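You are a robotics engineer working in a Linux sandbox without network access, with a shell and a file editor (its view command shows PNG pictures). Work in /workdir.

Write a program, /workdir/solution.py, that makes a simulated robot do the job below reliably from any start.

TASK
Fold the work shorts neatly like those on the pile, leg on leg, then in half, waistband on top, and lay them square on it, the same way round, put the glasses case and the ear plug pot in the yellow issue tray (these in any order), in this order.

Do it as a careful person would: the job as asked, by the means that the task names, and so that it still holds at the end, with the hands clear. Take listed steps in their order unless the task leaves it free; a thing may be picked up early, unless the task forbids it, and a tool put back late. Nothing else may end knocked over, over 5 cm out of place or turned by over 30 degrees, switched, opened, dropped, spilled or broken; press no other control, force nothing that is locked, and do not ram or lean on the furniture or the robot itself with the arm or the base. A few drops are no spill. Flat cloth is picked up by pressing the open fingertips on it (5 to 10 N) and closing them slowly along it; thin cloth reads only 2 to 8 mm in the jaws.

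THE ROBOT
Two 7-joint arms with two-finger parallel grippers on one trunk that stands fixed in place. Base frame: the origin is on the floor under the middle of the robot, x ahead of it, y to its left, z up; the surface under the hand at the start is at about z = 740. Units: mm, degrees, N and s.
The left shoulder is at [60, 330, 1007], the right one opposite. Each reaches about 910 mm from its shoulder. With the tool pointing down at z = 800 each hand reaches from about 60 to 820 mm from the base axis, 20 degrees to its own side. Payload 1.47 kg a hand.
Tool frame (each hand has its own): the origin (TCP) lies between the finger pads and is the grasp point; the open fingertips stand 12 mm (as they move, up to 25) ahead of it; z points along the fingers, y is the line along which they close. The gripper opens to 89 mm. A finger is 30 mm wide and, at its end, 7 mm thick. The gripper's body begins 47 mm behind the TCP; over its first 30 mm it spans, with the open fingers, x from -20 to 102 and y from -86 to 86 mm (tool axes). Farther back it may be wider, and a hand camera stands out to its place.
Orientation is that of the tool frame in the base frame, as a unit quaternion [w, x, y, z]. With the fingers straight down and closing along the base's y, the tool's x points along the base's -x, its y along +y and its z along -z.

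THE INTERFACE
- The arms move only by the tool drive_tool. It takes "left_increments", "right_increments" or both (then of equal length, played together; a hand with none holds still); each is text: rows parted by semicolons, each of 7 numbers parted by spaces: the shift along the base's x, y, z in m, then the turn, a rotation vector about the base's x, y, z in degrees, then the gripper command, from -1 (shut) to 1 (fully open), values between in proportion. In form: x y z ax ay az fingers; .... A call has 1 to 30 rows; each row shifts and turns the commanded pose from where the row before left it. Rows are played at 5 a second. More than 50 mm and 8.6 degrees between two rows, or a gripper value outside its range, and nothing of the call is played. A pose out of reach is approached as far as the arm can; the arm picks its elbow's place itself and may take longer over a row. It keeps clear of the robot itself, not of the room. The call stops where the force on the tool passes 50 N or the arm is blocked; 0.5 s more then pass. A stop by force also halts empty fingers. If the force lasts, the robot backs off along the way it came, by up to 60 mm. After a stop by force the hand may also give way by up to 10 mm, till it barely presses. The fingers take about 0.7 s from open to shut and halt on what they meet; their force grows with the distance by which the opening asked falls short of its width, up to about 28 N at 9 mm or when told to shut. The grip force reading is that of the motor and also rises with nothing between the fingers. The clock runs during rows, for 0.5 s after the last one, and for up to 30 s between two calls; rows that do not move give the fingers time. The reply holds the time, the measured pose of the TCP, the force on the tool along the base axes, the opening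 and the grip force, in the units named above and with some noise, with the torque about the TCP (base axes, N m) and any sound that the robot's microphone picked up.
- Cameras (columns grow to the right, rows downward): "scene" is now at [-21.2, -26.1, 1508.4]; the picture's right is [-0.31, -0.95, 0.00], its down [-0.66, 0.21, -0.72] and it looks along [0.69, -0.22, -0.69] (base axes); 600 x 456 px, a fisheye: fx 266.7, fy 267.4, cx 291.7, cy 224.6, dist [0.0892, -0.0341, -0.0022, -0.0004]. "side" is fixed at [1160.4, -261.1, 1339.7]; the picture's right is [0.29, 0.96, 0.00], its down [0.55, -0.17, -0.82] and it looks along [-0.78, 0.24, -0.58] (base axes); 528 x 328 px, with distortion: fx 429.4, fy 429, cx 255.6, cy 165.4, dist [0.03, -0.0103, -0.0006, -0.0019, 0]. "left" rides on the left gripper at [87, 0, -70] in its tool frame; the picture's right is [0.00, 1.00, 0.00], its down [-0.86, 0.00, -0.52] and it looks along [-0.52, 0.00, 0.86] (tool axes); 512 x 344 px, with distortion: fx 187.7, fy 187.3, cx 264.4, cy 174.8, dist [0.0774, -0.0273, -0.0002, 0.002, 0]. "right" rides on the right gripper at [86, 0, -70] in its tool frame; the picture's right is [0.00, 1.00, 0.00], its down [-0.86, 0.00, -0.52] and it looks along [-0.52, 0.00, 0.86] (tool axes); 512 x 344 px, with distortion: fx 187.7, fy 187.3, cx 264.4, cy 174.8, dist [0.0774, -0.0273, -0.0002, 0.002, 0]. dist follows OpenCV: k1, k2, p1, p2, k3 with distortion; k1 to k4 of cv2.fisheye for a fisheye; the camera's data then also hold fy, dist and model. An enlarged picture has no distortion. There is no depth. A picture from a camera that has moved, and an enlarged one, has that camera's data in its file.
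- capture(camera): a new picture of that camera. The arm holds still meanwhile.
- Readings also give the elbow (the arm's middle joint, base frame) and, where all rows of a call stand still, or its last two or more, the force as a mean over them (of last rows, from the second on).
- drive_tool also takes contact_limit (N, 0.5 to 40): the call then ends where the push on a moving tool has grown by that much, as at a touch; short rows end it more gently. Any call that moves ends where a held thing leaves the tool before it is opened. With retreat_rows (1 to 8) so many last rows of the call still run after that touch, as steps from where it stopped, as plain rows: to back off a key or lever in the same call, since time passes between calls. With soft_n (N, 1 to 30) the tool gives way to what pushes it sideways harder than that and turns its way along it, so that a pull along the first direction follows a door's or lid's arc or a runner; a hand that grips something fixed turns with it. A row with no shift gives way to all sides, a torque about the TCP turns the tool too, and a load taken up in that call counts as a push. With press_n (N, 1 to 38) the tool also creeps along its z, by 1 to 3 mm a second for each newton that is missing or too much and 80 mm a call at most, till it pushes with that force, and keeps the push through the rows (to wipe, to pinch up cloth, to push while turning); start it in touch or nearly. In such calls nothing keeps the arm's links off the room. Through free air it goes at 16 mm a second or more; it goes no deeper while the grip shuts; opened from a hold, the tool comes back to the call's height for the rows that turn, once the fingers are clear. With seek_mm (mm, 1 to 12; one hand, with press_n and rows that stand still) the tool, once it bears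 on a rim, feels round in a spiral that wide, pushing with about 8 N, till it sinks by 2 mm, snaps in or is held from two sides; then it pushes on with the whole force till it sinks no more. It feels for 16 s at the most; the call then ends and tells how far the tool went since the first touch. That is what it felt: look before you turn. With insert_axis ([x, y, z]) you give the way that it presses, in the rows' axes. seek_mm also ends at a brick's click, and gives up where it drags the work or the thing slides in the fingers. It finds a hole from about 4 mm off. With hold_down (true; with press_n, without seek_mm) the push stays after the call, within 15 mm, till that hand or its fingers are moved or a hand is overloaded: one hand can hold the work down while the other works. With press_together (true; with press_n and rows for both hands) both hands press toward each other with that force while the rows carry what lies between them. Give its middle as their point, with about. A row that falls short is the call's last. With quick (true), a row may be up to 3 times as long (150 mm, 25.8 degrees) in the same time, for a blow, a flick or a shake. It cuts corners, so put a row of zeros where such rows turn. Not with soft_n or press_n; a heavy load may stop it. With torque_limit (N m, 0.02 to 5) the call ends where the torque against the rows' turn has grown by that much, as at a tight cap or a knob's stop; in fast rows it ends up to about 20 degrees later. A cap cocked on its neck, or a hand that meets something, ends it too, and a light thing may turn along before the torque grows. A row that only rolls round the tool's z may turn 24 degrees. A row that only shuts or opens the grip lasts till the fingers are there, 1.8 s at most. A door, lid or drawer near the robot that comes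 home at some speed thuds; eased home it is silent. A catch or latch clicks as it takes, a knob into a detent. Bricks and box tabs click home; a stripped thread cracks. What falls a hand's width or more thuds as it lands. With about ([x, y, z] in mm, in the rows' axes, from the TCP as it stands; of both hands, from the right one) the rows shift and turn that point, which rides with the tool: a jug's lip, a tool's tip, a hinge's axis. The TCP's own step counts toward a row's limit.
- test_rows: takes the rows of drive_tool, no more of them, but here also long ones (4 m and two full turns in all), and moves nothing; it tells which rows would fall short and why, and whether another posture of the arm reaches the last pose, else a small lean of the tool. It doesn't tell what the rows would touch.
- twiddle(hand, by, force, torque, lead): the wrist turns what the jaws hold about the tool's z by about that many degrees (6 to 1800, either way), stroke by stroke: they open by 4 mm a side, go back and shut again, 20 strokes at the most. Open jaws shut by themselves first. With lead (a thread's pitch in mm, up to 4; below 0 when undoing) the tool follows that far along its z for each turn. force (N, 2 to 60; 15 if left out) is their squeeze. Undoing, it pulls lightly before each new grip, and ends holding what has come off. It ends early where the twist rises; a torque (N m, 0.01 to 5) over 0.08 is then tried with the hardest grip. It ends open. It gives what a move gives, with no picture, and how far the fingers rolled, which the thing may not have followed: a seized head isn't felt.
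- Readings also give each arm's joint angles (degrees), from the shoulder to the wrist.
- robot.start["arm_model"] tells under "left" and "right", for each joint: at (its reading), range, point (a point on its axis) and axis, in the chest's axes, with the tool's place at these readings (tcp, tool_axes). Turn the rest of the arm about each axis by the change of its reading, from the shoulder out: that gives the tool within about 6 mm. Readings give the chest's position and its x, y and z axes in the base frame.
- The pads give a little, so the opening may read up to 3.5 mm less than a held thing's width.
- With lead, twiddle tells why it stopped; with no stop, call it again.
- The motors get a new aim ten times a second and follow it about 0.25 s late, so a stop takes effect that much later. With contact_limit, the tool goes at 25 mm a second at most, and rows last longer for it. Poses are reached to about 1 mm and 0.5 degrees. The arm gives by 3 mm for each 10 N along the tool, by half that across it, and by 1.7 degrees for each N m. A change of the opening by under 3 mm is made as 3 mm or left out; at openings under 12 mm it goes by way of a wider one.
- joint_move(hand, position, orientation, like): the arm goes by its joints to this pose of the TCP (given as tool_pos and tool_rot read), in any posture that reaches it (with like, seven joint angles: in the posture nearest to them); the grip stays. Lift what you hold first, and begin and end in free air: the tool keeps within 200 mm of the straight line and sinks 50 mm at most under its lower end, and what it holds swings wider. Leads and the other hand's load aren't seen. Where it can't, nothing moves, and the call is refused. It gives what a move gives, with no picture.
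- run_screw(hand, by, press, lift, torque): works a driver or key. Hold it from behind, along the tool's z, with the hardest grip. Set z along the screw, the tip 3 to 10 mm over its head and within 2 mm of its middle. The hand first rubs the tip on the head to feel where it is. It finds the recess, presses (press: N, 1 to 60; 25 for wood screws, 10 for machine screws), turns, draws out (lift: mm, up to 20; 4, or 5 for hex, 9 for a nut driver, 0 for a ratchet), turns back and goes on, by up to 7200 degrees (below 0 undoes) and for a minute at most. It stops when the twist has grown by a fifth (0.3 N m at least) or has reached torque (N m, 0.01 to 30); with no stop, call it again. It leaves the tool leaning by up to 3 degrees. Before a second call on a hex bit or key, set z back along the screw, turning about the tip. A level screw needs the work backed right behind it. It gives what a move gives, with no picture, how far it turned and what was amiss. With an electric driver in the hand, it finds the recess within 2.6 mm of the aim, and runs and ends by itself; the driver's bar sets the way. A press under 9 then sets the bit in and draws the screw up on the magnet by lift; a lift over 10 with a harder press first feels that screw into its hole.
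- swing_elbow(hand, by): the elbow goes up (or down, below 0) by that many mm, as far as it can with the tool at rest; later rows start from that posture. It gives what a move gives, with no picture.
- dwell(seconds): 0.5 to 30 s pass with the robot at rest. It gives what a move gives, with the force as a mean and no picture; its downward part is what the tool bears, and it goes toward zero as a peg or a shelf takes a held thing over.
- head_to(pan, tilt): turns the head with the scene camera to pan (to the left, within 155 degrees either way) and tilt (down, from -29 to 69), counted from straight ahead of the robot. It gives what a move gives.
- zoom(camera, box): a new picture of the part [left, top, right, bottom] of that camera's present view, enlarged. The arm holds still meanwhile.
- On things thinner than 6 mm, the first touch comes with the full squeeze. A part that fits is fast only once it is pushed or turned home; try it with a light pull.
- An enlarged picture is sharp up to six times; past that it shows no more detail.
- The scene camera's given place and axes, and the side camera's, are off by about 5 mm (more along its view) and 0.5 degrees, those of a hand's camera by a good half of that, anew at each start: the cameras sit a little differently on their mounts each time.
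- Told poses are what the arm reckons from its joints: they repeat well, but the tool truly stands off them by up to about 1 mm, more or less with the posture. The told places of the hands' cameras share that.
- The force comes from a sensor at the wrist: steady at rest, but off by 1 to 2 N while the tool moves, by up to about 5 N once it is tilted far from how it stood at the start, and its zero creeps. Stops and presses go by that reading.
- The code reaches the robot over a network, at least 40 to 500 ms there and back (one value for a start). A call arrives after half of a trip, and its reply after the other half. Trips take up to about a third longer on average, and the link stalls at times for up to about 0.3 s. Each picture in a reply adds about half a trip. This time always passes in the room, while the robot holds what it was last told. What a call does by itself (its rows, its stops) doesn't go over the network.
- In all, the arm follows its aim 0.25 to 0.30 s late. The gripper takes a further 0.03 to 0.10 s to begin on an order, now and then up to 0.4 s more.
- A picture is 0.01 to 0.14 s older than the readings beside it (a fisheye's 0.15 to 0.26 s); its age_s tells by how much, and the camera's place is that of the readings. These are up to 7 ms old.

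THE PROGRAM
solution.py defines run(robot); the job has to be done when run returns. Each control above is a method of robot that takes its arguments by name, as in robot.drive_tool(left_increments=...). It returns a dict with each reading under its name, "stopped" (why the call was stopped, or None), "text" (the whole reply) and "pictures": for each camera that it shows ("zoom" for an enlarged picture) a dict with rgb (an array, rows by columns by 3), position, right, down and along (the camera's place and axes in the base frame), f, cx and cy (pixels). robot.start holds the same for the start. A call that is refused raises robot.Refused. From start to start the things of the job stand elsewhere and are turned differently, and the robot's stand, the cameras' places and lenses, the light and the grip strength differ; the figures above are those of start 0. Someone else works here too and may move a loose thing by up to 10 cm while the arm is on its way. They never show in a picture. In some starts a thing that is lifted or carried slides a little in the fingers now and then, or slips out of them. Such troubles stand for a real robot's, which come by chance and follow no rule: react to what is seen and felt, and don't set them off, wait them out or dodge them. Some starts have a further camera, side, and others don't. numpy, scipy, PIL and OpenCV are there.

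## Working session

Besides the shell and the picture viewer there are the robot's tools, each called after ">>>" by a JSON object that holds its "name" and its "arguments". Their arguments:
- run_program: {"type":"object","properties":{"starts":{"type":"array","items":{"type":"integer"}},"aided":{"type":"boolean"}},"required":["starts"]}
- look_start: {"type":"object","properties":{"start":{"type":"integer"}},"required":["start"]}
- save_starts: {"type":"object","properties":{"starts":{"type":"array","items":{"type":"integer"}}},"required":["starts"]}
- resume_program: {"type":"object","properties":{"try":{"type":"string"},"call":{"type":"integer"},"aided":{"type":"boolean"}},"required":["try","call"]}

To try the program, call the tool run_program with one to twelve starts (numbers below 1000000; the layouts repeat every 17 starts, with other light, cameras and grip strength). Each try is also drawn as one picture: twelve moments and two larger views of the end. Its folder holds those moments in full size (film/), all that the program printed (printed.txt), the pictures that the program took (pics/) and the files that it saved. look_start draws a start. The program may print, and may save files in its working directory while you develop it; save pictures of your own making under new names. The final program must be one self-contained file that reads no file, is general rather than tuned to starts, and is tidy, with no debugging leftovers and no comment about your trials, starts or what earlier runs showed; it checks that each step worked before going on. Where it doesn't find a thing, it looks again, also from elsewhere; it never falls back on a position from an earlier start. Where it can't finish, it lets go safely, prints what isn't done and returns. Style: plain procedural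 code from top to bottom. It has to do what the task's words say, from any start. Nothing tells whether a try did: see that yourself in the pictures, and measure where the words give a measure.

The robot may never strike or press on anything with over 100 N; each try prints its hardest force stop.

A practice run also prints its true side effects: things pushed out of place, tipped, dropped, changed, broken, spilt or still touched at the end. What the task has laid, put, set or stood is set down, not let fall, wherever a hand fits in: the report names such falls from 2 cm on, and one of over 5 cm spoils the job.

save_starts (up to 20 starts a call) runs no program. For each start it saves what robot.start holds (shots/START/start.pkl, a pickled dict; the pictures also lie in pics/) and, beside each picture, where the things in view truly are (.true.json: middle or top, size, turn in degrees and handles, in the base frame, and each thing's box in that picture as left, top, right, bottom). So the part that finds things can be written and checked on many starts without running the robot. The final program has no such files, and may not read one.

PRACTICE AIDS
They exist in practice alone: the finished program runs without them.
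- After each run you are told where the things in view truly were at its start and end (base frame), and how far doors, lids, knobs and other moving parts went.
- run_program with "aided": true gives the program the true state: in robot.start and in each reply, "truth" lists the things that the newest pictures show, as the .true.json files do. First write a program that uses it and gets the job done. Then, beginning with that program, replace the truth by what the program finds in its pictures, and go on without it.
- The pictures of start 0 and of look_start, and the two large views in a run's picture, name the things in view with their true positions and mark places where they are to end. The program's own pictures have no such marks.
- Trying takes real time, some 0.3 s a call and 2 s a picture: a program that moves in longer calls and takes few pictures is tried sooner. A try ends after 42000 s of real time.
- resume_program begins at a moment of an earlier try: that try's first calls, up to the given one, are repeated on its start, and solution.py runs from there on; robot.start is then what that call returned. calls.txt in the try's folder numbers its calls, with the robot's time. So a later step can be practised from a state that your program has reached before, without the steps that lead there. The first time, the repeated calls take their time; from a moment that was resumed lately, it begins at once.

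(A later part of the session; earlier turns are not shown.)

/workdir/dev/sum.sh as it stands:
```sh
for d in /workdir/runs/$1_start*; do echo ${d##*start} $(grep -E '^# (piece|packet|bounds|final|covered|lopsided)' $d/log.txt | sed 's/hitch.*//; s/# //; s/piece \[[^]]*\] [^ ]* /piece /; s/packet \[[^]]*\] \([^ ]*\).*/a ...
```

```bash
cd /workdir && cat src/3_shorts.py src/dev.py src/choose.py
```

```text
# ---------------------------------------------------------------- the shorts

PARK = {L: (np.array([250.0, 620.0, 1000.0]), orientation(235)),
        R: (np.array([200.0, -850.0, 1000.0]), orientation(105))}
HEAD_TURNS = ((-25, 52), (0, 58), (-45, 48))
# The legs narrow as they are drawn together; a cross fold this far off square gives the packet its width back.
SKEW = 4.5
# Drawn by its near right corner, the packet trails like a cart: its heading when square, its length on bench and pile.
TOW_HEADING = 229.0
TOW_LENGTHS = (223.0, 155.0)


def find_shorts(robot):
    for hand in (R, L):
        opening[hand] = OPEN
        travel(robot, hand, PARK[hand])
    for pan, tilt in HEAD_TURNS:
        keep(robot.head_to(pan=pan, tilt=tilt))
        picture = snap(robot, "scene")
        shorts = read_shorts(picture)
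        if shorts is not None:
            return shorts
    raise Failed("can't find the shorts lying spread out")


def calibrate(robot, hand, point, yaw):
    """Find how the hand's camera sits, with the fingertips seen against the cloth."""
    travel(robot, hand, view(hand, at(point, TABLE), 230, yaw))
    set_fingers(robot, [hand], OPEN)
    error = camera_error(snap(robot, hand), *pose(hand))
    if error is not None:
        camera_shift[hand] = error
    note("camera", hand, error)  # dev


def find_pile(robot, hem, angle, length):
    """The height of the pile's top, and what read_folded tells of it."""
    def beside_shorts(picture):
        for points in patches(picture, TABLE + 20, "blue", 40000):
            if axes(angle)[1] @ (points.mean(0) - hem) < -0.8 * length and box(points)[1] < 400:
                return points.mean(0)

    guess = hem + np.array([0.45, -1.05]) * length @ axes(angle)
    travel(robot, R, view(R, at(guess, TABLE), 450, 160))
    middle = look(robot, R, at(guess, TABLE), 450, 160, beside_shorts, "the pile")
    opening[R] = 0
    spot = middle + [-60, 50]
    follow(robot, {R: [aim(R, at(spot, TABLE + 170), 150), aim(R, at(spot, TABLE + 110), 150)]})
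    if not touch(robot, R, 110):
        raise Failed("can't feel the top of the pile")
    lean = np.linalg.norm(pose(R)[1].apply([0, 0, 1])[:2])
    top = tip(R)[2] - 12 * lean
    follow(robot, {R: [shifted(R, 0, 0, 40)]})
    return top, *look(robot, R, at(middle, top), 400, 160, lambda p: read_folded(p, top, middle), "the pile's edges")


def take_hem(robot, hem, angle):
    """Draw the legs together, pinch up both inner hem corners with the left hand, and lift them a little."""
    ahead, left = axes(angle)
    yaw = 180 + angle
    hem, slit = look(robot, L, at(hem + 50 * ahead, TABLE), 250, yaw - 72,
                     lambda p: read_hem(p, hem, angle), "the gap between the legs")
    note("hem", hem, slit)  # dev
    spot = hem + 28 * ahead
    pinch(robot, {L: (spot, yaw)}, OPEN, to=np.clip(OPEN - slit - 6, 10, 60))
    for _ in range(3):
        for rise in (8, 4):
            drive(robot, {L: [[0, 0, rise, 0, 0, 0, opening[L]]]})
        pinch(robot, {L: (spot, yaw)}, 82, hover=0)
        if gap(L) < 2.5:
            continue
        follow(robot, {L: [aim(L, at(spot, TABLE + 100), yaw)]}, 20)
        u, v = axes(angle) @ (np.vstack([spot] + patches(snap(robot, L), TABLE + 5, "blue", 8000)) - spot).T
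        across = v[(u < 0) & (u > -120) & (abs(v) < 330)]
        lopsided = across.max(initial=0) + across.min(initial=0)
        note("lopsided", lopsided, across.max(initial=0))  # dev
        if abs(lopsided) < 38:
            follow(robot, {L: [aim(L, at(spot, TABLE + 100), yaw, -30 * left)]})
            return
        follow(robot, {L: [aim(L, at(spot, TABLE + 14), yaw)]}, 20)
        set_fingers(robot, [L], 82, 4)
        spot = spot + 25 * np.sign(lopsided) * left
    raise Failed("can't pinch up both legs at the hem")


def take_waist(robot, waist, angle):
    """Pinch up the middle of the waistband with the right hand."""
    travel(robot, R, view(R, at(waist - 40 * way(angle), TABLE), 280, 180 + angle))
    for _ in range(3):
        waist, angle = look(robot, R, at(waist - 40 * way(angle), TABLE), 280, 180 + angle,
                            lambda p: read_waist(p, waist, angle), "the waistband")
        note("waist", waist, angle)  # dev
        pinch(robot, {R: (waist - 26 * way(angle), 180 + angle)}, 45)
        if gap(R) > 2.5:
            return
    raise Failed("can't pinch up the waistband")


def lay_leg_on_leg(robot, span, place):
    """Lift the middle line till the legs hang on each other, and lay them down to the left, the hem's grip at place."""
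    def line(hem, angle, heights, leans):
        side = way(angle - 90)
        return (aim(L, at(hem, TABLE + heights[0]), 180 + angle, leans[0] * side),
                aim(R, at(hem + span * way(angle), TABLE + heights[1]), 180 + angle, leans[1] * side))

    def both(poses, step):
        follow(robot, dict(zip((L, R), zip(*poses))), step)

    angles = np.linspace(-25, 0, 9)
    strides = [41 * way(90 + a) for a in (angles[1:] + angles[:-1]) / 2]
    hems = place - np.cumsum([np.zeros(2)] + strides[::-1], 0)[::-1]
    hems[:, 0] -= hems[0, 0] - place[0]
    heights = zip((264, 238, 217, 192, 162, 127, 90, 52, 16), (217, 197, 180, 160, 135, 106, 76, 45, 16))
    leans = zip((50, 45, 40, 35, 30, 30, 30, 30, 30), (0, 0, 0, 0, 5, 10, 15, 20, 25))
    descent = [line(*station) for station in zip(hems, angles, heights, leans)]

    start, angle = tip(L)[:2], heading(tip(R) - tip(L))
    both([line(start, angle, (90, 90), (30, 0)),
          line((start + hems[0]) / 2 + [0, 30], (angle - 25) / 2, (250, 215), (42, 0)),
          line(hems[0], -25, (284, 237), (50, 0))], 28)
    peek("side")  # dev
    both(descent + [line(place + [0, 8], 0, (16, 16), (30, 25))], 22)
    opening.update({L: 28, R: 28})
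    follow(robot, {L: [pose(L), pose(L), shifted(L, 0, 35, 12), shifted(L, 0, 60, 90), shifted(L, 0, 70, 200)],
                   R: [pose(R), pose(R), shifted(R, -10, 30, 12), shifted(R, -40, 30, 90), shifted(R, -120, 0, 200)]}, 22)


def take_cross_line(robot, near, length, reach):
    """Check the first fold, and pinch both ends of the line that lies that reach short of the waistband."""
    def piece(picture):
        found = read_folded(picture, TABLE + 12, near)
        return found and (*found, cloth_at(picture, TABLE + 10, near))

    opening.update({L: OPEN, R: OPEN})
    travel(robot, L, aim(L, [470, 250, 1000], 230))
    travel(robot, R, view(R, at(near, TABLE), 430, 110))
    corner, angle, long, wide, points = look(robot, R, at(near, TABLE), 430, 110, piece, "the folded legs")
    note("piece", corner, angle, long, wide, len(points) * 4)  # dev
    if abs(long - length) > 45 or not 0.54 * length < wide < 0.72 * length:
        raise Failed("the legs don't lie on each other")
    angle -= SKEW
    u, v = axes(angle) @ (points - corner).T
    right, left = np.percentile(v[abs(u + reach) < 25], [1, 99])
    ends = {L: corner + np.array([-reach, left - 26]) @ axes(angle),
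            R: corner + np.array([-reach, right + 28]) @ axes(angle)}
    yaws = {L: 270 + angle, R: 90 + angle}
    follow(robot, {hand: [aim(hand, at(ends[hand], TABLE + 160), yaws[hand])] for hand in (L, R)})
    for mm in (80, OPEN, OPEN):
        pinch(robot, {hand: (ends[hand], yaws[hand]) for hand in (L, R)}, mm, 9)
        follow(robot, {hand: [aim(hand, at(ends[hand], TABLE + 70), yaws[hand])] for hand in (L, R)}, 20)
        peek(L)  # dev
        beneath = np.all(abs((GRID - ends[R]) @ axes(angle).T + [0, 9]) < [40, 4], axis=2)
        covered = colour_map(snap(robot, R), TABLE + 2, "blue")[beneath].mean()
        note("covered", covered)  # dev
        if min(gap(L), gap(R)) > 4 and covered < 0.88:
            return
        follow(robot, {hand: [aim(hand, at(ends[hand], TABLE + 14), yaws[hand])] for hand in (L, R)}, 20)
        set_fingers(robot, (L, R), OPEN, 4)
    raise Failed("can't pinch up both legs across the middle")


def lay_in_half(robot, x_end):
    """Lift the cross line, and lay it down toward the robot so that the waist comes to lie on the legs."""
    span = np.linalg.norm((tip(L) - tip(R))[:2])
    middle, angle = (tip(L) + tip(R))[:2] / 2, heading(tip(L) - tip(R)) - 90

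    def both(stations, step):
        paths = {hand: [aim(hand, at(np.array([x, middle[1]]) + side * span / 2 * way(a + 90), TABLE + z),
                            180 + 90 * side + a, lean * way(a)) for x, z, a, lean in stations]
                 for hand, side in ((L, 1), (R, -1))}
        follow(robot, paths, step)

    both([(middle[0] + 60, 200, angle / 2, 5), (x_end + 270, 255, 0, 15)], 25)
    heights = (228, 205, 182, 155, 122, 86, 50, 20)
    both([(x_end + 270 * (7 - i) / 8, z, 0, 20) for i, z in enumerate(heights)], 20)
    opening[L] = 34
    follow(robot, {L: [pose(L), pose(L), shifted(L, -45, 5, 10), shifted(L, -60, 30, 90), shifted(L, -20, 60, 200)]}, 20)


def tow_path(hitch, goal, turn, pile):
    """Poses for the right hand that take the held corner to goal, so that the packet comes round by that turn."""
    top, corner, angle = pile[:3]
    first, end = hitch - 215 * way(TOW_HEADING), TOW_HEADING + turn
    for _ in range(6):
        last = goal - 255 * way(end)
        distance, off = np.linalg.norm(last - first), heading(last - first) % 360 + 5
        curve = CubicHermiteSpline([0, 1], [first, last], [distance * way(off), 0.8 * distance * way(end)])
        points = [first + 215 * way(a) for a in np.linspace(TOW_HEADING, off, 5)[:-1]]
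        points += [curve(s) + 215 * way(heading(curve(s, 1))) for s in np.linspace(0, 1, 16)] + [goal]
        course, poses = TOW_HEADING, []
        for before, point in zip(points, points[1:]):
            onto = axes(angle)[1] @ (corner - point)
            fade = np.exp(-np.linalg.norm(point - before) / np.interp(onto, [0, 150], TOW_LENGTHS))
            pull = heading(point - before) % 360
            course = pull + 2 * np.degrees(np.arctan(np.tan(np.radians(course - pull) / 2) * fade))
            z = np.interp(onto, [-160, -40, 90, 190], [TABLE + 25, top + 33, top + 33, top + 20])
            poses.append(aim(R, at(point, z), 90 + course - TOW_HEADING, 20 * way(course - TOW_HEADING)))
        end += TOW_HEADING + turn - course
    note("tow end", end - TOW_HEADING, turn, course - TOW_HEADING, np.max(points, 0))  # dev
    return poses


def tow_onto_pile(robot, pile):
    """Draw the packet by the corner that the right hand holds onto the pile, and let go."""
    top, pile_corner, pile_angle, pile_long, pile_wide = pile
    hitch = tip(R)[:2]
    near = hitch + [110, 110]

    def packet(picture):
        found = read_folded(picture, TABLE + 20, near)
        return found and (*found, cloth_at(picture, TABLE + 20, near))

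    opening[L] = OPEN
    travel(robot, L, view(L, at(near, TABLE), 380, 135))
    corner, angle, long, wide, points = look(robot, L, at(near, TABLE), 380, 135, packet, "the packet")
    note("packet", corner, angle, long, wide, "hitch", hitch)  # dev
    bounds = np.percentile((points - hitch) @ axes(0.7 * angle).T, [0.2, 99.8], axis=0)
    note("bounds", bounds[0], bounds[1], bounds[1] - bounds[0])  # dev
    middle = pile_corner - np.array([pile_long, pile_wide + 12]) / 2 @ axes(pile_angle)
    goal = middle - bounds.mean(0) @ axes(pile_angle)
    note("goal", goal, pile_angle)  # dev
    follow(robot, {R: tow_path(hitch, goal, pile_angle - 0.7 * angle, pile)}, 20)
    opening[R] = 34
    back = -way(pile_angle)
    follow(robot, {R: [pose(R), pose(R), shifted(R, *45 * back, 10), shifted(R, *60 * back, 90)]}, 20)
    travel(robot, L, aim(L, [470, 200, 1050], 170))
    points = look(robot, R, at(middle, top), 400, 160, lambda p: cloth_at(p, top + 8, middle), "the pile")
    bounds = np.percentile((points - pile_corner) @ axes(pile_angle).T, [0.2, 99.8], axis=0)
    note("final", bounds[0], bounds[1], bounds[1] - bounds[0])  # dev
    if np.abs(bounds + [[pile_long, pile_wide], [0, 0]]).max() > 33:
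        raise Failed("the packet doesn't lie square on the pile")


def fold_shorts(robot):
    hem, angle, length = find_shorts(robot)
    note("shorts", hem, angle, length)  # dev
    calibrate(robot, R, hem + np.array([0.8, -0.1]) * length @ axes(angle), 180 + angle)
    travel(robot, R, PARK[R])
    calibrate(robot, L, hem + np.array([0.65, 0.15]) * length @ axes(angle), 160 + angle)
    take_hem(robot, hem, angle)
    take_waist(robot, hem + length * way(angle), angle)
    span = np.linalg.norm(tip(R) - tip(L)) + 4
    note("span", span)  # dev
    place = np.array([max(hem[0] - 10, 300), min(hem[1] + 255, -40)])
    lay_leg_on_leg(robot, span, place)
    pile = find_pile(robot, hem, angle, length)
    note("pile", pile)  # dev
    take_cross_line(robot, place + [span / 2, -110], span + 54, pile[3] - 3)
    lay_in_half(robot, 520)
    tow_onto_pile(robot, pile)
    travel(robot, R, PARK[R])

# ================================================================ dev wrapper
import traceback
np.set_printoptions(precision=1, suppress=True, linewidth=200)
V = {}
_D = {}
def _f(v):
    if isinstance(v, (tuple, list)): return "(" + " ".join(_f(a) for a in v) + ")"
    if isinstance(v, (float, np.floating)): return "%.1f" % v
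    return str(v)
def note(*a):
    with open("log.txt", "a") as f: f.write("# " + " ".join(_f(v) for v in a) + "\n")
def peek(*cams):
    for c in cams:
        try: _D["robot"].capture(camera=c)
        except _D["robot"].Refused: pass
class Proxy:
    def __init__(s, r): _D.update({a["name"]: a for a in r.start.get("truth") or []}); s.r = r; s.start = r.start; s.Refused = r.Refused; s.n = 0; s.last = ""
    def __getattr__(s, name):
        def call(**kw):
            import sys
            who = [f.name for f in traceback.extract_stack()[-7:-1] if f.name not in ("drive", "<lambda>", "run", "_run", "<module>")]
            try: r = getattr(s.r, name)(**kw)
            except s.Refused as e:
                note("REFUSED", name, e); raise
            s.n += 1
            hs = [h for h in (L, R) if (h + "_increments" in kw or kw.get("hand") == h) and h + "_tool_rot" in r]
            t = "%3d %6.1f %s %s" % (s.n, r.get("t", 0), "/".join(who[-2:]), kw.get("camera", ""))
            for h in hs:
                w, x, y, z = r[h + "_tool_rot"]; Q = Rotation.from_quat([x, y, z, w]); zz = Q.apply([0, 0, 1])
                t += " | %s %s ln%d F%s g%.1f j%s" % (h[0].upper(), np.rint(r[h + "_tool_pos"] + 25 * zz).astype(int).tolist(), np.degrees(np.arccos(np.clip(-zz[2], -1, 1))), np.rint(r[h + "_contact_force"]).astype(int).tolist(), r[h + "_finger_gap"], np.rint(r[h + "_joint angles"]).astype(int).tolist())
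            if r.get("stopped") and "contact_limit" not in kw: t += " STOP " + r["stopped"][:110]
            t = t.replace(", ", ",")
            for a in r.get("truth") or []:
                _D[a["name"]] = a
                if V.get("things") and a["name"] in ("ear plug pot", "glasses case", "issue tray"):
                    o = ("%s y%s t%s" % (a["centre"], a["yaw"], a["tilt"])).replace(".0", "").replace(", ", ",")
                    if o != _D.get("o" + a["name"]): t += " <%s %s>" % (a["name"].split()[-1], o); _D["o" + a["name"]] = o
                if a["name"] == "blue work shorts" and not V.get("things"):
                    o = ("      own %s neck %s c %s top %s" % (a["own_corners"], a["neck"], a["centre"], a["top_z"])).replace(".0", "").replace(", ", ",")
                    if o != s.last: t += "\n" + o; s.last = o
            with open("log.txt", "a") as f: f.write(t + "\n")
            return r
        return call
_run = run
def run(robot):
    _D["robot"] = p = Proxy(robot)
    try: _run(p)
    except Exception:
        note(traceback.format_exc()); raise
LAYOUTS = {(519, 112): 0, (352, 194): 1, (429, 270): 2, (426, 120): 3, (526, 147): 4, (439, 43): 5, (331, 26): 6, (376, 256): 7, (409, 211): 8, (335, 98): 9, (473, 209): 10, (311, 57): 11, (389, 11): 12, (351, 86): 13, (286, 70): 14, (360, 150): 15, (352, 221): 16}
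def layout():
    p = _D["ear plug pot"]["centre"][:2]
    return min(LAYOUTS.items(), key=lambda kv: np.hypot(*(np.array(kv[0]) - p)))[1]
_carry = carry
def carry(robot, point, yaw, z):
    kind = "pot" if gap(L) < 42 else "case"
    f = V.get("drop " + kind)
    if f is not None:
        del V["drop " + kind]
        tray = last_seen["tray"]; a = tip(L)[:2]
        ts = np.linspace(0, 1, 200); P = a + ts[:, None] * (point - a)
        k = np.argmin(abs(outside(P, tray) - f)) if f > -99 else 199
        y0 = 180 + heading(pose(L)[1].apply([1, 0, 0])); y0 = yaw + wrap(y0 - yaw)
        tcp, turn = pose(L)
        follow(robot, {L: [(tcp + [0, 0, z - tip(L)[2]], turn), aim(L, at(P[k], z), y0 + ts[k] * (yaw - y0))]}, 25)
        w = opening[L]; set_fingers(robot, [L], gap(L) + 10); robot.dwell(seconds=1)
        note("DROPPED", kind, f)
        raise Slipped("test")
    return _carry(robot, point, yaw, z)
def choose(robot, steps):
    V["things"] = 1
    travel(robot, L, PARK[L]); keep(robot.head_to(pan=10, tilt=58)); snap(robot, "scene")
    V.update({0: {"drop pot": -15, "drop case": -60}, 2: {"drop pot": -30}, 3: {"drop pot": -20}, 4: {"drop pot": -45, "drop case": -100}, 5: {"drop case": 40}, 7: {"drop case": -35},
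              8: {"drop case": 0}, 9: {"drop pot": -100, "drop case": -50}, 16: {"drop case": -5}, 12: {"drop pot": 12, "drop case": -20}}.get(layout(), {}))
    return [("park", lambda: travel(robot, R, PARK[R]))] + steps[1:]
```

```bash
cd /workdir && for s in 51 55; do echo "== $s"; cat runs/020_start$s/log.txt | cut -c1-220 | tail -45; done
```

```text
== 51
 34   56.4 put_in_tray/set_fingers  | L [731,148,746] ln0 F[0,0,0] g49.0 j[-4,66,39,56,-38,69,-60] <pot [730,150,762] y-1 t88>
 35   58.3 follow/move  | L [731,149,835] ln0 F[0,0,0] g49.0 j[-3,60,40,51,-34,78,-62]
 36   60.9 follow/move  | L [638,133,944] ln15 F[0,0,0] g88.9 j[-18,19,42,103,-18,48,12]
 37    0.0 look/snap left
 38   62.5 follow/move  | L [679,163,939] ln15 F[0,0,0] g88.9 j[-16,25,38,95,-20,50,12]
 39    0.0 look/snap left
# found pot ([729.1 150.5] 42.1 39.8 -80.5) room 8.4 tray ([689. 115.] 204.0 156.0 0.0)
 40   64.1 follow/move  | L [638,134,944] ln16 F[-1,0,0] g88.9 j[-18,18,41,104,-17,47,11]
 41    0.0 look/snap left
 42   66.5 follow/move  | L [457,230,935] ln16 F[0,0,0] g88.9 j[-22,-28,34,146,24,44,-18]
 43    0.0 look/snap left
# found case ([502.3 221.6] 133.0 46.9 34.1) room 11.0 tray ([690. 116.] 202.0 154.0 0.0)
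 44   69.5 follow/move  | L [502,221,815] ln0 F[0,-1,0] g88.9 j[-38,14,53,129,-16,44,60]
 45    0.0 pick/snap left
# again ([506. 224.] 134.0 48.6 33.7) [502.3 221.6] 214.1
 46   70.8 follow/move  | L [502,222,796] ln0 F[0,0,0] g68.8 j[-36,16,50,130,-19,41,62]
 47   73.7 touch/move  | L [502,222,746] ln0 F[0,0,0] g68.8 j[-30,24,43,130,-29,35,68]
 48   75.8 pick/set_fingers  | L [502,222,746] ln0 F[-1,0,2] g47.9 j[-30,24,43,130,-29,35,68] <case [501,222,756] y-56 t0>
 49   79.0 follow/move  | L [685,100,803] ln0 F[-1,0,-1] g47.9 j[-4,55,41,68,-35,69,38] <case [684,100,813] y-89 t0>
 50   80.1 carry/set_fingers  | L [685,100,804] ln0 F[0,0,0] g58.3 j[-4,55,41,68,-35,69,38] <case [686,96,760] y-82 t0> <pot [730,150,763] y-1 t88>
 51   81.7 put_in_tray/carry 
# DROPPED case -60
 52   83.1 put_in_tray/set_fingers  | L [685,100,804] ln0 F[0,0,0] g68.4 j[-4,55,41,68,-35,69,38]
 53   85.0 follow/move  | L [684,100,893] ln0 F[0,0,0] g68.4 j[-3,51,44,61,-33,80,36]
 54   86.5 follow/move  | L [639,134,945] ln16 F[0,1,0] g88.9 j[-33,26,60,102,-30,51,19]
 55    0.0 look/snap left
 56   87.8 follow/move  | L [633,115,935] ln15 F[-1,0,0] g88.9 j[-30,27,60,102,-31,50,20]
 57    0.0 look/snap left
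# found case ([685.1  95.5] 132.2 43.4 9.5) room 4.7 tray ([689. 114.] 204.0 154.0 0.0)
 58   90.5 follow/move  | L [685,100,815] ln0 F[0,0,0] g88.9 j[-4,54,41,69,-35,69,46]
 59    0.0 pick/snap left
# again ([687.   95.4] 135.2 43.8 8.8) [684.3 100.4] 189.5
 60   91.8 follow/move  | L [683,101,795] ln0 F[0,0,0] g61.9 j[-4,55,40,70,-35,68,46]
 61   94.7 touch/move  | L [684,100,746] ln0 F[0,0,0] g61.9 j[-3,59,38,70,-36,62,47]
 62   97.0 pick/set_fingers  | L [683,101,746] ln0 F[0,0,0] g47.9 j[-3,59,38,71,-36,62,47] <case [685,102,760] y-81 t0> <pot [727,151,763] y5 t88>
 63   98.7 follow/move  | L [690,94,803] ln0 F[0,0,-1] g47.9 j[-4,57,42,66,-36,69,37] <case [691,94,817] y-90 t1>
 64    0.0 carry/peek left
 65  102.4 touch/move  | L [690,94,746] ln0 F[0,0,0] g47.9 j[-3,61,39,68,-38,64,38] <case [691,94,760] y-90 t0>
 66  103.7 put_in_tray/set_fingers  | L [690,94,746] ln0 F[0,0,0] g58.0 j[-3,61,39,68,-38,64,38]
 67  105.5 follow/move  | L [689,93,835] ln0 F[0,0,0] g58.3 j[-2,54,41,64,-33,72,36] <tray [690,114,760] y0 t0>
 68  107.8 follow/move  | L [638,132,945] ln16 F[0,0,0] g88.9 j[-32,25,58,103,-28,50,18]
 69    0.0 look/snap left
 70  110.0 follow/move  | L [638,114,935] ln15 F[-1,0,0] g88.9 j[-28,27,57,101,-30,50,19]
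 71    0.0 look/snap left
# found case ([690.  93.] 130.0 40.0 0.0) room 3.6 tray ([689. 114.] 204.0 154.0 0.0)
== 55
 38   78.8 touch/move  | L [633,205,768] ln0 F[2,0,1] g58.5 j[-10,38,26,98,-21,49,-67] <pot [627,204,760] y-131 t0> <tray [687,165,760] y0 t0>
 39   80.5 follow/move  | L [632,205,849] ln0 F[0,0,0] g58.5 j[-12,30,29,96,-17,58,-69] <pot [626,204,760] y-131 t0> <tray [686,165,760] y0 t0>
 40   83.6 follow/move  | L [630,179,945] ln15 F[0,0,0] g88.5 j[-4,11,21,108,-6,45,4]
 41    0.0 look/snap left
 42   86.2 follow/move  | L [570,217,937] ln16 F[0,0,0] g88.5 j[-7,-1,20,125,0,40,-1]
 43    0.0 look/snap left
# found pot ([624. 205.] 46.0 44.0 0.0) room -12.7 tray ([684. 165.] 206.0 156.0 0.0)
 44   88.8 follow/move  | L [626,179,945] ln15 F[0,0,0] g88.5 j[-5,11,21,109,-6,45,4]
 45    0.0 look/snap left
 46   92.0 follow/move  | L [479,274,935] ln16 F[-1,0,0] g88.5 j[-7,-22,14,144,9,40,-7]
 47    0.0 look/snap left
# found case ([527.6 270.7] 136.5 47.2 85.2) room 8.7 tray ([684. 165.] 206.0 156.0 0.0)
 48   97.0 follow/move  | L [522,271,816] ln0 F[0,0,0] g88.5 j[0,10,7,128,-2,43,-86]
 49    0.0 pick/snap left
# again ([527.3 266.2] 138.3 46.9 84.8) [522.6 271.1] 85.2
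 50   99.6 follow/move  | L [523,271,794] ln0 F[0,0,0] g69.6 j[0,12,7,129,-2,39,-86]
 51  102.9 touch/move  | L [523,271,745] ln0 F[0,0,0] g69.6 j[0,19,7,130,-4,31,-85]
 52  105.4 pick/set_fingers  | L [523,271,746] ln0 F[0,2,8] g48.0 j[0,19,7,130,-4,31,-85] <case [523,271,756] y175 t0>
 53  109.3 follow/move  | L [684,144,803] ln0 F[0,0,-1] g48.0 j[2,46,21,77,-18,60,-154] <case [684,145,813] y90 t1>
 54  110.7 carry/set_fingers  | L [684,145,803] ln0 F[0,0,0] g57.9 j[2,46,21,76,-17,61,-154] <case [681,144,760] y91 t0>
 55  112.8 put_in_tray/carry 
# DROPPED case -100
 56  114.5 put_in_tray/set_fingers  | L [684,145,803] ln0 F[0,0,0] g68.1 j[2,46,21,76,-17,61,-154]
 57  116.8 follow/move  | L [684,145,894] ln0 F[0,0,0] g68.1 j[2,41,23,69,-16,73,-156]
 58  122.3 follow/move  | L [630,179,944] ln15 F[0,0,0] g88.8 j[13,11,2,108,-1,45,1]
 59    0.0 look/snap left
 60  124.6 follow/move  | L [628,160,935] ln15 F[0,0,0] g88.8 j[14,12,3,109,-1,44,0]
 61    0.0 look/snap left
# found case ([680.1 143.4] 134.2 43.0 1.1) room 4.8 tray ([685. 165.] 204.0 156.0 0.0)
 62  127.9 follow/move  | L [680,148,814] ln0 F[0,0,0] g88.8 j[16,42,0,78,0,60,18]
 63    0.0 pick/snap left
# again ([674. 143.] 122.0 44.0 0.0) [680.  148.4] 181.1
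 64  130.1 follow/move  | L [680,148,795] ln0 F[0,0,0] g60.9 j[16,43,0,79,0,58,18]
 65  133.4 touch/move  | L [680,148,746] ln0 F[0,1,0] g60.9 j[16,48,0,80,0,52,18]
 66  135.7 pick/set_fingers  | L [680,148,746] ln0 F[0,1,0] g48.0 j[16,48,0,80,0,52,18] <case [681,149,760] y91 t0>
 67  137.7 follow/move  | L [686,145,803] ln0 F[0,0,-1] g48.0 j[16,44,1,77,-1,59,17] <case [687,146,817] y90 t0>
 68    0.0 carry/peek left <case [686,146,817] y90 t0>
 69  142.4 touch/move  | L [686,145,746] ln0 F[0,0,0] g48.0 j[16,49,1,78,-1,53,17] <case [687,146,760] y90 t0>
 70  144.1 put_in_tray/set_fingers  | L [686,145,746] ln0 F[0,0,0] g57.9 j[16,49,1,78,-1,53,17]
 71  146.4 follow/move  | L [685,145,836] ln0 F[0,1,0] g57.9 j[16,42,1,75,-1,63,17]
 72  148.4 follow/move  | L [631,179,945] ln16 F[0,0,0] g88.8 j[12,11,3,109,-1,44,1]
 73    0.0 look/snap left
 74  150.8 follow/move  | L [634,162,934] ln16 F[0,0,0] g88.8 j[13,13,4,108,-1,44,1]
 75    0.0 look/snap left
# found case ([687. 145.] 132.0 40.0 0.0) room 10.2 tray ([684. 165.] 206.0 156.0 0.0)
```

```bash
cd /workdir && for s in 51; do echo "== $s"; cat runs/020_start$s/log.txt | sed 's/ j\[[^]]*\]//' | cut -c1-200 | head -42; done; echo == 55; cat runs/020_start55/log.txt | sed 's/ j\[[^]]*\]//' | cut -c1-200 | head -50 | tail -36; cat runs/020_start51/printed.txt; ls runs/020_start51
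```

```text
== 51
  1    3.8 choose/travel  | L [250,620,975] ln0 F[0,0,0] g88.9 <case [502,221,756] y-55 t0> <pot [519,112,756] y-174 t0>
  2    5.2 _run_code/choose 
  3    0.0 choose/snap scene
  4   10.0 _run_code/travel  | R [199,-850,975] ln0 F[0,0,1] g88.9
  5   10.9 locate/travel  | L [250,620,975] ln0 F[0,0,0] g88.9
  6   12.0 put_in_tray/locate 
  7    0.0 locate/snap scene
  8   16.5 follow/move  | L [638,126,944] ln15 F[0,0,0] g88.9 <tray [690,115,760] y0 t0>
  9    0.0 look/snap left
 10   18.7 follow/move  | L [472,136,938] ln16 F[0,-1,0] g88.9
 11    0.0 look/snap left
# found pot ([519. 112.] 42.0 40.0 -90.0) room 12.0 tray ([689. 115.] 204.0 152.0 0.0)
 12   20.8 follow/move  | L [519,111,815] ln0 F[0,0,0] g88.9
 13    0.0 pick/snap left
# again ([522. 111.] 42.0 40.0 0.0) [519. 112.] 154.6
 14   22.1 follow/move  | L [519,113,794] ln0 F[0,0,0] g61.9
 15   25.0 touch/move  | L [519,113,745] ln0 F[0,0,0] g61.9
 16   27.3 pick/set_fingers  | L [519,113,745] ln0 F[-1,0,0] g36.4 <pot [520,113,757] y-174 t0>
 17   29.4 follow/move  | L [603,126,802] ln0 F[0,0,0] g36.4 <pot [603,126,814] y161 t0>
 18   30.5 carry/set_fingers  | L [603,126,802] ln0 F[0,0,0] g46.4 <pot [688,157,764] y16 t90>
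 19   32.1 put_in_tray/carry  <pot [694,159,762] y10 t88>
# DROPPED pot -15
 20   33.4 put_in_tray/set_fingers  | L [603,126,802] ln0 F[0,0,0] g56.5
 21   35.3 follow/move  | L [603,126,893] ln0 F[0,0,0] g56.5
 22   37.1 follow/move  | L [637,132,945] ln16 F[0,0,0] g88.9
 23    0.0 look/snap left
 24   39.3 follow/move  | L [642,170,937] ln15 F[0,0,0] g88.9
 25    0.0 look/snap left
# found pot ([695.1 158.3] 38.8 38.2 5.7) room 1.1 tray ([689. 116.] 204.0 154.0 0.0)
 26   43.6 follow/move  | L [696,160,815] ln0 F[0,0,0] g88.9
 27    0.0 pick/snap left
# again ([705. 148.] 28.9 23.2 -45.0) [695.1 158.3] 94.9
 28   45.0 follow/move  | L [694,158,795] ln0 F[0,0,0] g56.2
 29   47.9 touch/move  | L [695,158,746] ln0 F[0,0,0] g56.2
 30   50.0 pick/set_fingers  | L [695,158,746] ln0 F[0,0,0] g36.7 <pot [694,159,762] y4 t88>
 31   51.6 follow/move  | L [731,148,804] ln0 F[-1,0,0] g36.7 <pot [730,150,820] y-1 t88>
 32    0.0 carry/peek left <pot [731,149,820] y-1 t88>
 33   55.3 touch/move  | L [731,148,746] ln0 F[0,-1,0] g36.7 <pot [731,150,762] y-1 t88>
 34   56.4 put_in_tray/set_fingers  | L [731,148,746] ln0 F[0,0,0] g49.0 <pot [730,150,762] y-1 t88>
 35   58.3 follow/move  | L [731,149,835] ln0 F[0,0,0] g49.0
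 36   60.9 follow/move  | L [638,133,944] ln15 F[0,0,0] g88.9
 37    0.0 look/snap left
== 55
# again ([527. 147.] 44.4 41.6 -45.0) [526. 148.] 118.7
 14   28.8 follow/move  | L [525,147,794] ln0 F[0,0,0] g63.9
 15   32.1 touch/move  | L [525,148,745] ln0 F[0,0,0] g63.9
 16   34.2 pick/set_fingers  | L [525,148,745] ln0 F[0,0,0] g36.9 <pot [526,148,757] y-111 t0>
 17   37.7 follow/move  | L [631,174,803] ln0 F[0,0,0] g36.9 <pot [632,173,814] y-126 t1>
 18   39.1 carry/set_fingers  | L [631,173,803] ln0 F[0,0,0] g46.5 <pot [630,204,760] y-131 t0>
 19   41.1 put_in_tray/carry 
# DROPPED pot -45
 20   42.8 put_in_tray/set_fingers  | L [631,173,803] ln0 F[0,0,0] g56.4
 21   45.0 follow/move  | L [631,174,893] ln0 F[0,0,0] g56.4
 22   47.7 follow/move  | L [635,178,945] ln16 F[0,0,0] g88.5
 23    0.0 look/snap left
 24   50.2 follow/move  | L [575,218,938] ln15 F[0,-1,0] g88.5
 25    0.0 look/snap left
# found pot ([628. 205.] 46.0 44.0 0.0) room -10.7 tray ([689. 165.] 208.0 156.0 0.0)
 26   55.1 follow/move  | L [633,204,814] ln0 F[0,0,0] g88.5
 27    0.0 pick/snap left
# again ([629.5 203.5] 48.7 47.3 45.0) [633.  204.8] 87.6
 28   57.6 follow/move  | L [633,205,795] ln0 F[0,0,0] g62.4
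 29   60.1 touch/move  | L [633,205,775] ln0 F[0,0,1] g62.7
 30   61.8 follow/move  | L [632,205,855] ln0 F[0,0,0] g62.4
 31   64.9 follow/move  | L [629,180,945] ln15 F[0,0,0] g88.5
 32    0.0 look/snap left
 33   68.2 follow/move  | L [575,216,938] ln16 F[0,0,0] g88.5
 34    0.0 look/snap left
# found pot ([628. 205.] 46.0 44.0 0.0) room -10.7 tray ([689. 165.] 204.0 156.0 0.0)
 35   73.8 follow/move  | L [633,205,817] ln0 F[0,0,0] g88.5
 36    0.0 pick/snap left
# again ([629. 204.] 45.8 45.8 -45.0) [633.  204.8] 87.6
 37   76.2 follow/move  | L [633,204,795] ln0 F[0,0,0] g58.5
 38   78.8 touch/move  | L [633,205,768] ln0 F[2,0,1] g58.5 <pot [627,204,760] y-131 t0> <tray [687,165,760] y0 t0>
 39   80.5 follow/move  | L [632,205,849] ln0 F[0,0,0] g58.5 <pot [626,204,760] y-131 t0> <tray [686,165,760] y0 t0>
 40   83.6 follow/move  | L [630,179,945] ln15 F[0,0,0] g88.5
 41    0.0 look/snap left
 42   86.2 follow/move  | L [570,217,937] ln16 F[0,0,0] g88.5
 43    0.0 look/snap left
Done: the shorts lie folded on the pile, and the pot and the case are in the tray.
calls.txt
film
film.png
log.txt
pics
printed.txt
solution.py
```

```bash
cd /workdir && for s in 59 67; do echo "== $s"; cat runs/020_start$s/log.txt | sed 's/ j\[[^]]*\]//' | grep -v 'snap' | grep -E '#|<|touch' | cut -c1-200 | sed -n 8,50p; done
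```

```text
== 59
 19   38.0 touch/move  | L [631,246,749] ln0 F[0,0,0] g36.9 <pot [631,246,761] y26 t0>
 20   39.5 put_in_tray/set_fingers  | L [631,247,749] ln0 F[0,0,0] g51.6 <pot [631,246,760] y26 t0>
# found pot ([631.2 246.6] 44.0 43.1 26.6) room 6.7 tray ([589. 214.] 204.0 154.0 0.0)
# found case ([367. 337.] 132.0 44.0 -90.0) room 10.2 tray ([589. 214.] 204.0 154.0 0.0)
# again ([368. 342.] 134.0 46.0 -90.0) [367. 337.] 270.0
 33   62.2 touch/move  | L [367,338,745] ln0 F[0,0,0] g65.7
 34   64.6 pick/set_fingers  | L [367,338,745] ln0 F[0,0,0] g48.0 <case [367,338,756] y0 t0>
 35   67.5 follow/move  | L [486,261,803] ln0 F[0,0,-1] g48.0 <case [486,260,815] y-49 t0>
 36   68.8 carry/set_fingers  | L [486,261,803] ln0 F[0,0,0] g58.5 <case [477,257,788] y-62 t28>
# DROPPED case 0
# found case ([482.1 257.4] 143.9 53.5 36.1) room -34.7 tray ([588. 214.] 206.0 154.0 0.0)
# again ([470.6 252.8] 128.0 70.8 27.6) [479.2 261.5] 216.1
 47   86.3 touch/move  | L [479,261,774] ln0 F[0,0,0] g68.1 <case [477,257,788] y-61 t28>
 48   87.9 follow/move  | L [479,261,854] ln0 F[0,0,0] g68.1 <case [476,257,788] y-61 t28>
# found case ([482.  257.7] 144.1 53.8 37.5) room -33.9 tray ([588. 214.] 206.0 154.0 0.0)
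# again ([470.4 253.2] 128.0 71.7 27.6) [479.  261.7] 217.5
 56  100.2 touch/move  | L [479,262,775] ln0 F[-1,0,1] g63.9
 57  101.7 follow/move  | L [479,261,855] ln0 F[0,0,0] g63.9 <case [476,258,788] y-60 t28>
# found case ([481.4 257.2] 144.2 56.0 37.7) room -35.8 tray ([588. 214.] 206.0 154.0 0.0)
# again ([474.6 246.9] 134.9 66.7 41.8) [478.3 261.2] 217.7
 65  114.6 touch/move  | L [479,262,773] ln0 F[-1,1,2] g72.0 <case [475,258,787] y-60 t28>
 66  116.0 follow/move  | L [478,261,853] ln0 F[0,0,-1] g72.0 <case [475,258,788] y-60 t28>
# found case ([480.3 258.4] 144.7 53.8 38.4) room -31.8 tray ([588. 214.] 206.0 154.0 0.0)
# again ([474.2 247.2] 134.8 66.7 41.2) [477.2 262.3] 218.4
 74  128.1 touch/move  | L [477,263,776] ln0 F[-1,1,1] g62.1 <case [475,258,787] y-60 t28>
# found case ([480.5 258.1] 144.7 54.7 38.4) room -37.1 tray ([588. 214.] 206.0 154.0 0.0)
# again ([473.9 247.7] 134.9 66.4 42.3) [477.4 262. ] 218.4
 83  141.7 touch/move  | L [478,263,771] ln0 F[0,1,2] g78.0 <case [475,258,787] y-59 t28>
 84  143.2 follow/move  | L [477,263,850] ln0 F[0,0,0] g78.0 <case [475,259,787] y-59 t28>
# found case ([480.3 258.3] 144.7 55.4 38.4) room -33.1 tray ([588. 214.] 206.0 154.0 0.0)
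# again ([474.  247.5] 134.8 66.5 42.6) [477.2 262.2] 218.4
 92  156.1 touch/move  | L [477,262,775] ln0 F[0,0,0] g66.0
 93  158.4 follow/move  | L [478,262,854] ln0 F[0,0,0] g66.0 <case [474,259,787] y-59 t27>
# found case ([479.5 258.9] 144.3 54.6 39.3) room -34.0 tray ([588. 214.] 206.0 154.0 0.0)
# again ([473.5 248.2] 134.9 65.4 42.5) [476.4 262.8] 219.3
101  170.5 touch/move  | L [476,262,774] ln0 F[0,0,0] g69.9 <case [474,259,787] y-58 t27>
== 67
 20   40.3 put_in_tray/set_fingers  | L [631,251,750] ln0 F[0,0,0] g52.0 <pot [631,250,760] y-136 t0>
# found pot ([631. 254.] 44.0 42.0 0.0) room 7.4 tray ([589. 218.] 208.0 154.0 0.0)
# found case ([454.8 219.6] 134.4 63.0 88.2) room -14.2 tray ([589. 218.] 208.0 154.0 0.0)
# again ([451. 212.] 134.0 48.0 -90.0) [449.8 219.8] 88.2
 33   59.4 touch/move  | L [451,220,765] ln0 F[0,0,1] g72.0
# found case ([454. 219.] 132.0 62.0 -90.0) room -11.0 tray ([589. 218.] 208.0 154.0 0.0)
# again ([452. 212.] 134.0 50.0 -90.0) [449. 219.] 90.0
 42   74.1 touch/move  | L [449,219,767] ln0 F[0,-1,1] g68.0
# found case ([455. 220.] 134.0 64.0 -90.0) room -10.0 tray ([589. 218.] 208.0 154.0 0.0)
# again ([452. 212.] 134.0 50.0 -90.0) [450. 220.] 90.0
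 51   88.6 touch/move  | L [451,220,767] ln0 F[0,0,0] g64.0
# found case ([454. 219.] 132.0 62.0 -90.0) room -13.0 tray ([589. 218.] 208.0 154.0 0.0)
# again ([452. 212.] 134.0 50.0 -90.0) [449. 219.] 90.0
 60  103.9 touch/move  | L [449,219,766] ln0 F[0,-1,0] g72.0
# found case ([454. 219.] 132.0 62.0 -90.0) room -8.0 tray ([589. 218.] 208.0 154.0 0.0)
# again ([452. 212.] 134.0 50.0 -90.0) [449. 219.] 90.0
 69  120.6 touch/move  | L [449,219,745] ln0 F[0,-1,0] g62.0
 70  122.8 pick/set_fingers  | L [449,219,745] ln0 F[0,-1,0] g48.0 <case [450,216,756] y0 t0>
 71  125.0 follow/move  | L [490,212,803] ln0 F[0,0,-1] g48.0 <case [488,210,814] y-26 t0>
 72  126.2 carry/set_fingers  | L [490,212,803] ln0 F[0,0,0] g58.0 <case [457,233,756] y-4 t0>
# DROPPED case -5
# found case ([459.1 236.1] 134.5 57.9 88.5) room -21.5 tray ([589. 218.] 208.0 154.0 0.0)
# again ([459.8 228.9] 136.2 49.2 86.6) [454.1 236.2] 88.5
 83  145.1 touch/move  | L [454,236,771] ln0 F[-1,-1,2] g78.0
# found case ([459.  236.1] 134.4 58.0 88.6) room -15.4 tray ([589. 219.] 208.0 156.0 0.0)
# again ([459.4 228.8] 136.4 49.2 87.1) [454.  236.2] 88.6
 92  159.8 touch/move  | L [453,237,767] ln0 F[0,0,2] g66.0
# found case ([459. 236.] 134.0 56.0 -90.0) room -17.0 tray ([589. 219.] 208.0 156.0 0.0)
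# again ([459.2 229. ] 136.2 50.5 88.5) [454. 236.] 90.0
101  174.1 touch/move  | L [454,235,773] ln0 F[-1,0,1] g70.0
```

```bash
cd /workdir && ls runs/020_start67/pics | grep png | head -20; grep -n "snap" runs/020_start67/log.txt | head -14; cat dev/m.py; cat dev/mock.py | head -60
```

```text
000_left.png
000_right.png
000_scene.png
000_side.png
004_scene.png
009_scene.png
011_left.png
014_left.png
016_left.png
023_left.png
029_left.png
032_left.png
034_left.png
037_left.png
039_left.png
046_left.png
048_left.png
051_left.png
057_left.png
060_left.png
3:  3    0.0 choose/snap scene
7:  7    0.0 locate/snap scene
9:  9    0.0 look/snap left
11: 11    0.0 look/snap left
14: 13    0.0 pick/snap left
25: 23    0.0 look/snap left
27: 25    0.0 look/snap left
30: 27    0.0 look/snap left
32: 29    0.0 look/snap left
35: 31    0.0 pick/snap left
41: 36    0.0 look/snap left
43: 38    0.0 look/snap left
46: 40    0.0 pick/snap left
52: 45    0.0 look/snap left
import sys,glob,cv2,numpy as np
# usage: m.py cols width run:name,name run:name ...
cols=int(sys.argv[1]);W=int(sys.argv[2]);H=int(W*0.68);ims=[]
for a in sys.argv[3:]:
    run,names=a.split(':')
    r,s=run.split('_')
    for n in names.split(','):
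        for f in [f for f in sorted(glob.glob(f"/workdir/runs/{r}_start{s}/pics/*{n}*.png")) if "/000_" not in f]:
            im=cv2.imread(f);k=min(W/im.shape[1],H/im.shape[0]);im=cv2.resize(im,None,fx=k,fy=k,interpolation=cv2.INTER_AREA)
            c=np.zeros((H,W,3),'uint8');c[:im.shape[0],:im.shape[1]]=im[:H,:W]
            cv2.putText(c,run+' '+f.split('/')[-1][:-4],(3,16),0,.5,(0,255,255),1);ims.append(c)
while len(ims)%cols: ims.append(ims[0]*0)
cv2.imwrite('/workdir/pics/a.png',np.vstack([np.hstack(ims[i:i+cols]) for i in range(0,len(ims),cols)]))
# crude stand-in robot: catches python errors only. Renders a flat top-down world whose cloth jumps between stages.
import sys,os,numpy as np,cv2,runpy,traceback
from scipy.spatial.transform import Rotation as Rot
sys.path.insert(0,'/workdir/dev'); from lib import load
st=load(int(sys.argv[1]) if len(sys.argv)>1 else 12); O=np.array([400,-355.])
class Refused(Exception): pass
half=np.array([[480,0],[480,-195],[435,-195],[200,-285],[0,-317],[0,-34],[185,-5],[185,0]],float)
full=np.vstack([half,half[::-1]*[1,-1]])
pack=np.array([[0,0],[0,-190],[-45,-190],[-50,-300],[-270,-280],[-270,0]],float)
def rz(a): a=np.radians(a); return np.array([[np.cos(a),np.sin(a)],[-np.sin(a),np.cos(a)]])
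class Robot:
    Refused=Refused
    def __init__(s):
        s.start=st; st['truth']=[dict(name='ear plug pot',centre=[389,11,756])]; s.S={k:v for k,v in st.items() if k not in('pictures','text','truth')}; s.things={'pot':[389,11,0],'case':[476,131,56]}; s.held=None; s.packet=None
    def pose(s,h): w,x,y,z=s.S[h+'_tool_rot']; return np.array(s.S[h+'_tool_pos'],float),Rot.from_quat([x,y,z,w])
    def set(s,h,P,Q): x,y,z,w=Q.as_quat(); s.S[h+'_tool_pos']=list(P); s.S[h+'_tool_rot']=[w,x,y,z]
    def reply(s,stopped=None): s.S['t']+=1; return dict(s.S,stopped=stopped,text='',pictures={})
    def stack(s): return [f.name for f in traceback.extract_stack()]
    def drive_tool(s,**kw):
        stop=None; stk=s.stack()
        for h in('left','right'):
            if h+'_increments' not in kw: continue
            rows=np.array([[float(v) for v in r.split()] for r in kw[h+'_increments'].split(';')]); assert len(rows)<=30 and rows.shape[1]==7
            assert np.linalg.norm(rows[:,:3],axis=1).max()<=.05 and np.linalg.norm(rows[:,3:6],axis=1).max()<=8.6 and abs(rows[:,6]).max()<=1.00001
            P,Q=s.pose(h)
            for r in rows:
                P=P+r[:3]*1000; Q=Rot.from_rotvec(np.radians(r[3:6]))*Q; t=P+Q.apply([0,0,25])
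                if 'contact_limit' in kw and t[2]<(776 if t[1]<-700 else 749): stop='touch'; break
            s.set(h,P,Q); g=(rows[-1,6]+1)*44.4
            if 'press_n' in kw or s.S[h+'_finger_gap']==6: g=max(g,6)
            if 'put_in_tray' in stk and h=='left':
                for k,w in(('pot',38),('case',48)):
                    if g<w and (s.held==k or np.hypot(*(t[:2]-s.things[k][:2]))<15): s.held=k; g=w; s.things[k][:2]=t[:2]; break
                else: s.held=None
            s.S[h+'_finger_gap']=g
            if h=='right' and g==6 and ('lay_in_half' in stk or 'tow_onto_pile' in stk): s.packet=t[:2]+[240,250]
        return s.reply(stop)
    def joint_move(s,hand,position,orientation,like): w,x,y,z=orientation; s.set(hand,position,Rot.from_quat([x,y,z,w])); return s.reply()
    def head_to(s,pan,tilt): return s.reply()
    def test_rows(s,**kw): return dict(text='',stopped=None,pictures={})
    def swing_elbow(s,hand,by): return s.reply()
    def dwell(s,seconds): return s.reply()
    def capture(s,camera):
        p=dict(st['pictures'][camera]); W=np.zeros((1400,2400,3),'uint8'); W[:]=(95,155,115)
        def poly(P,c): cv2.fillPoly(W,[np.rint((np.array(P)+[0,1400])[:,::-1]).astype('i')],c)
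        def rect(c,a,l,w,col): poly(np.array([[l,w],[l,-w],[-l,-w],[-l,w]])/2@rz(a)+c,col)
        stk=s.stack(); B=(72,85,125)
        poly(pack@rz(-9)+[767,-735],B)
        if s.packet is not None: poly(pack+s.packet,B)
        elif 'take_cross_line' in stk and s.S['right_finger_gap']==6: pass
        elif 'take_cross_line' in stk: poly(half+[360,-75],B)
        elif 'take_hem' in stk and s.S['left_finger_gap']==6: poly(full*[1,.6]+O,B)
        elif 'find_pile' in stk: poly(half+[360,-75],B)
        else: poly(full+O,B)
        rect([690,65],0,190,140,(230,200,80)); rect(s.things['pot'][:2],0,36,36,(220,135,70)); rect(s.things['case'][:2],0 if s.things['case'][0]>600 else 56,140,48,(60,60,60))
        if camera in('left','right'):
            P,Q=s.pose(camera); p['position']=P+Q.apply([86.3,0,-70]); p['right'],p['down'],p['along']=Q.apply([[0,1,0],[-.856,0,-.516],[-.516,0,.856]])
        p.pop('dist'); p.pop('model',None); h,w=p['rgb'].shape[:2]; u,v=np.meshgrid(np.arange(w),np.arange(h))
        d=p['along']+(u-p['cx'])[...,None]/p['f']*p['right']+(v-p['cy'])[...,None]/p['fy']*p['down']
        X=p['position']+d*((750-p['position'][2])/np.minimum(d[...,2:],-1e-3))
```

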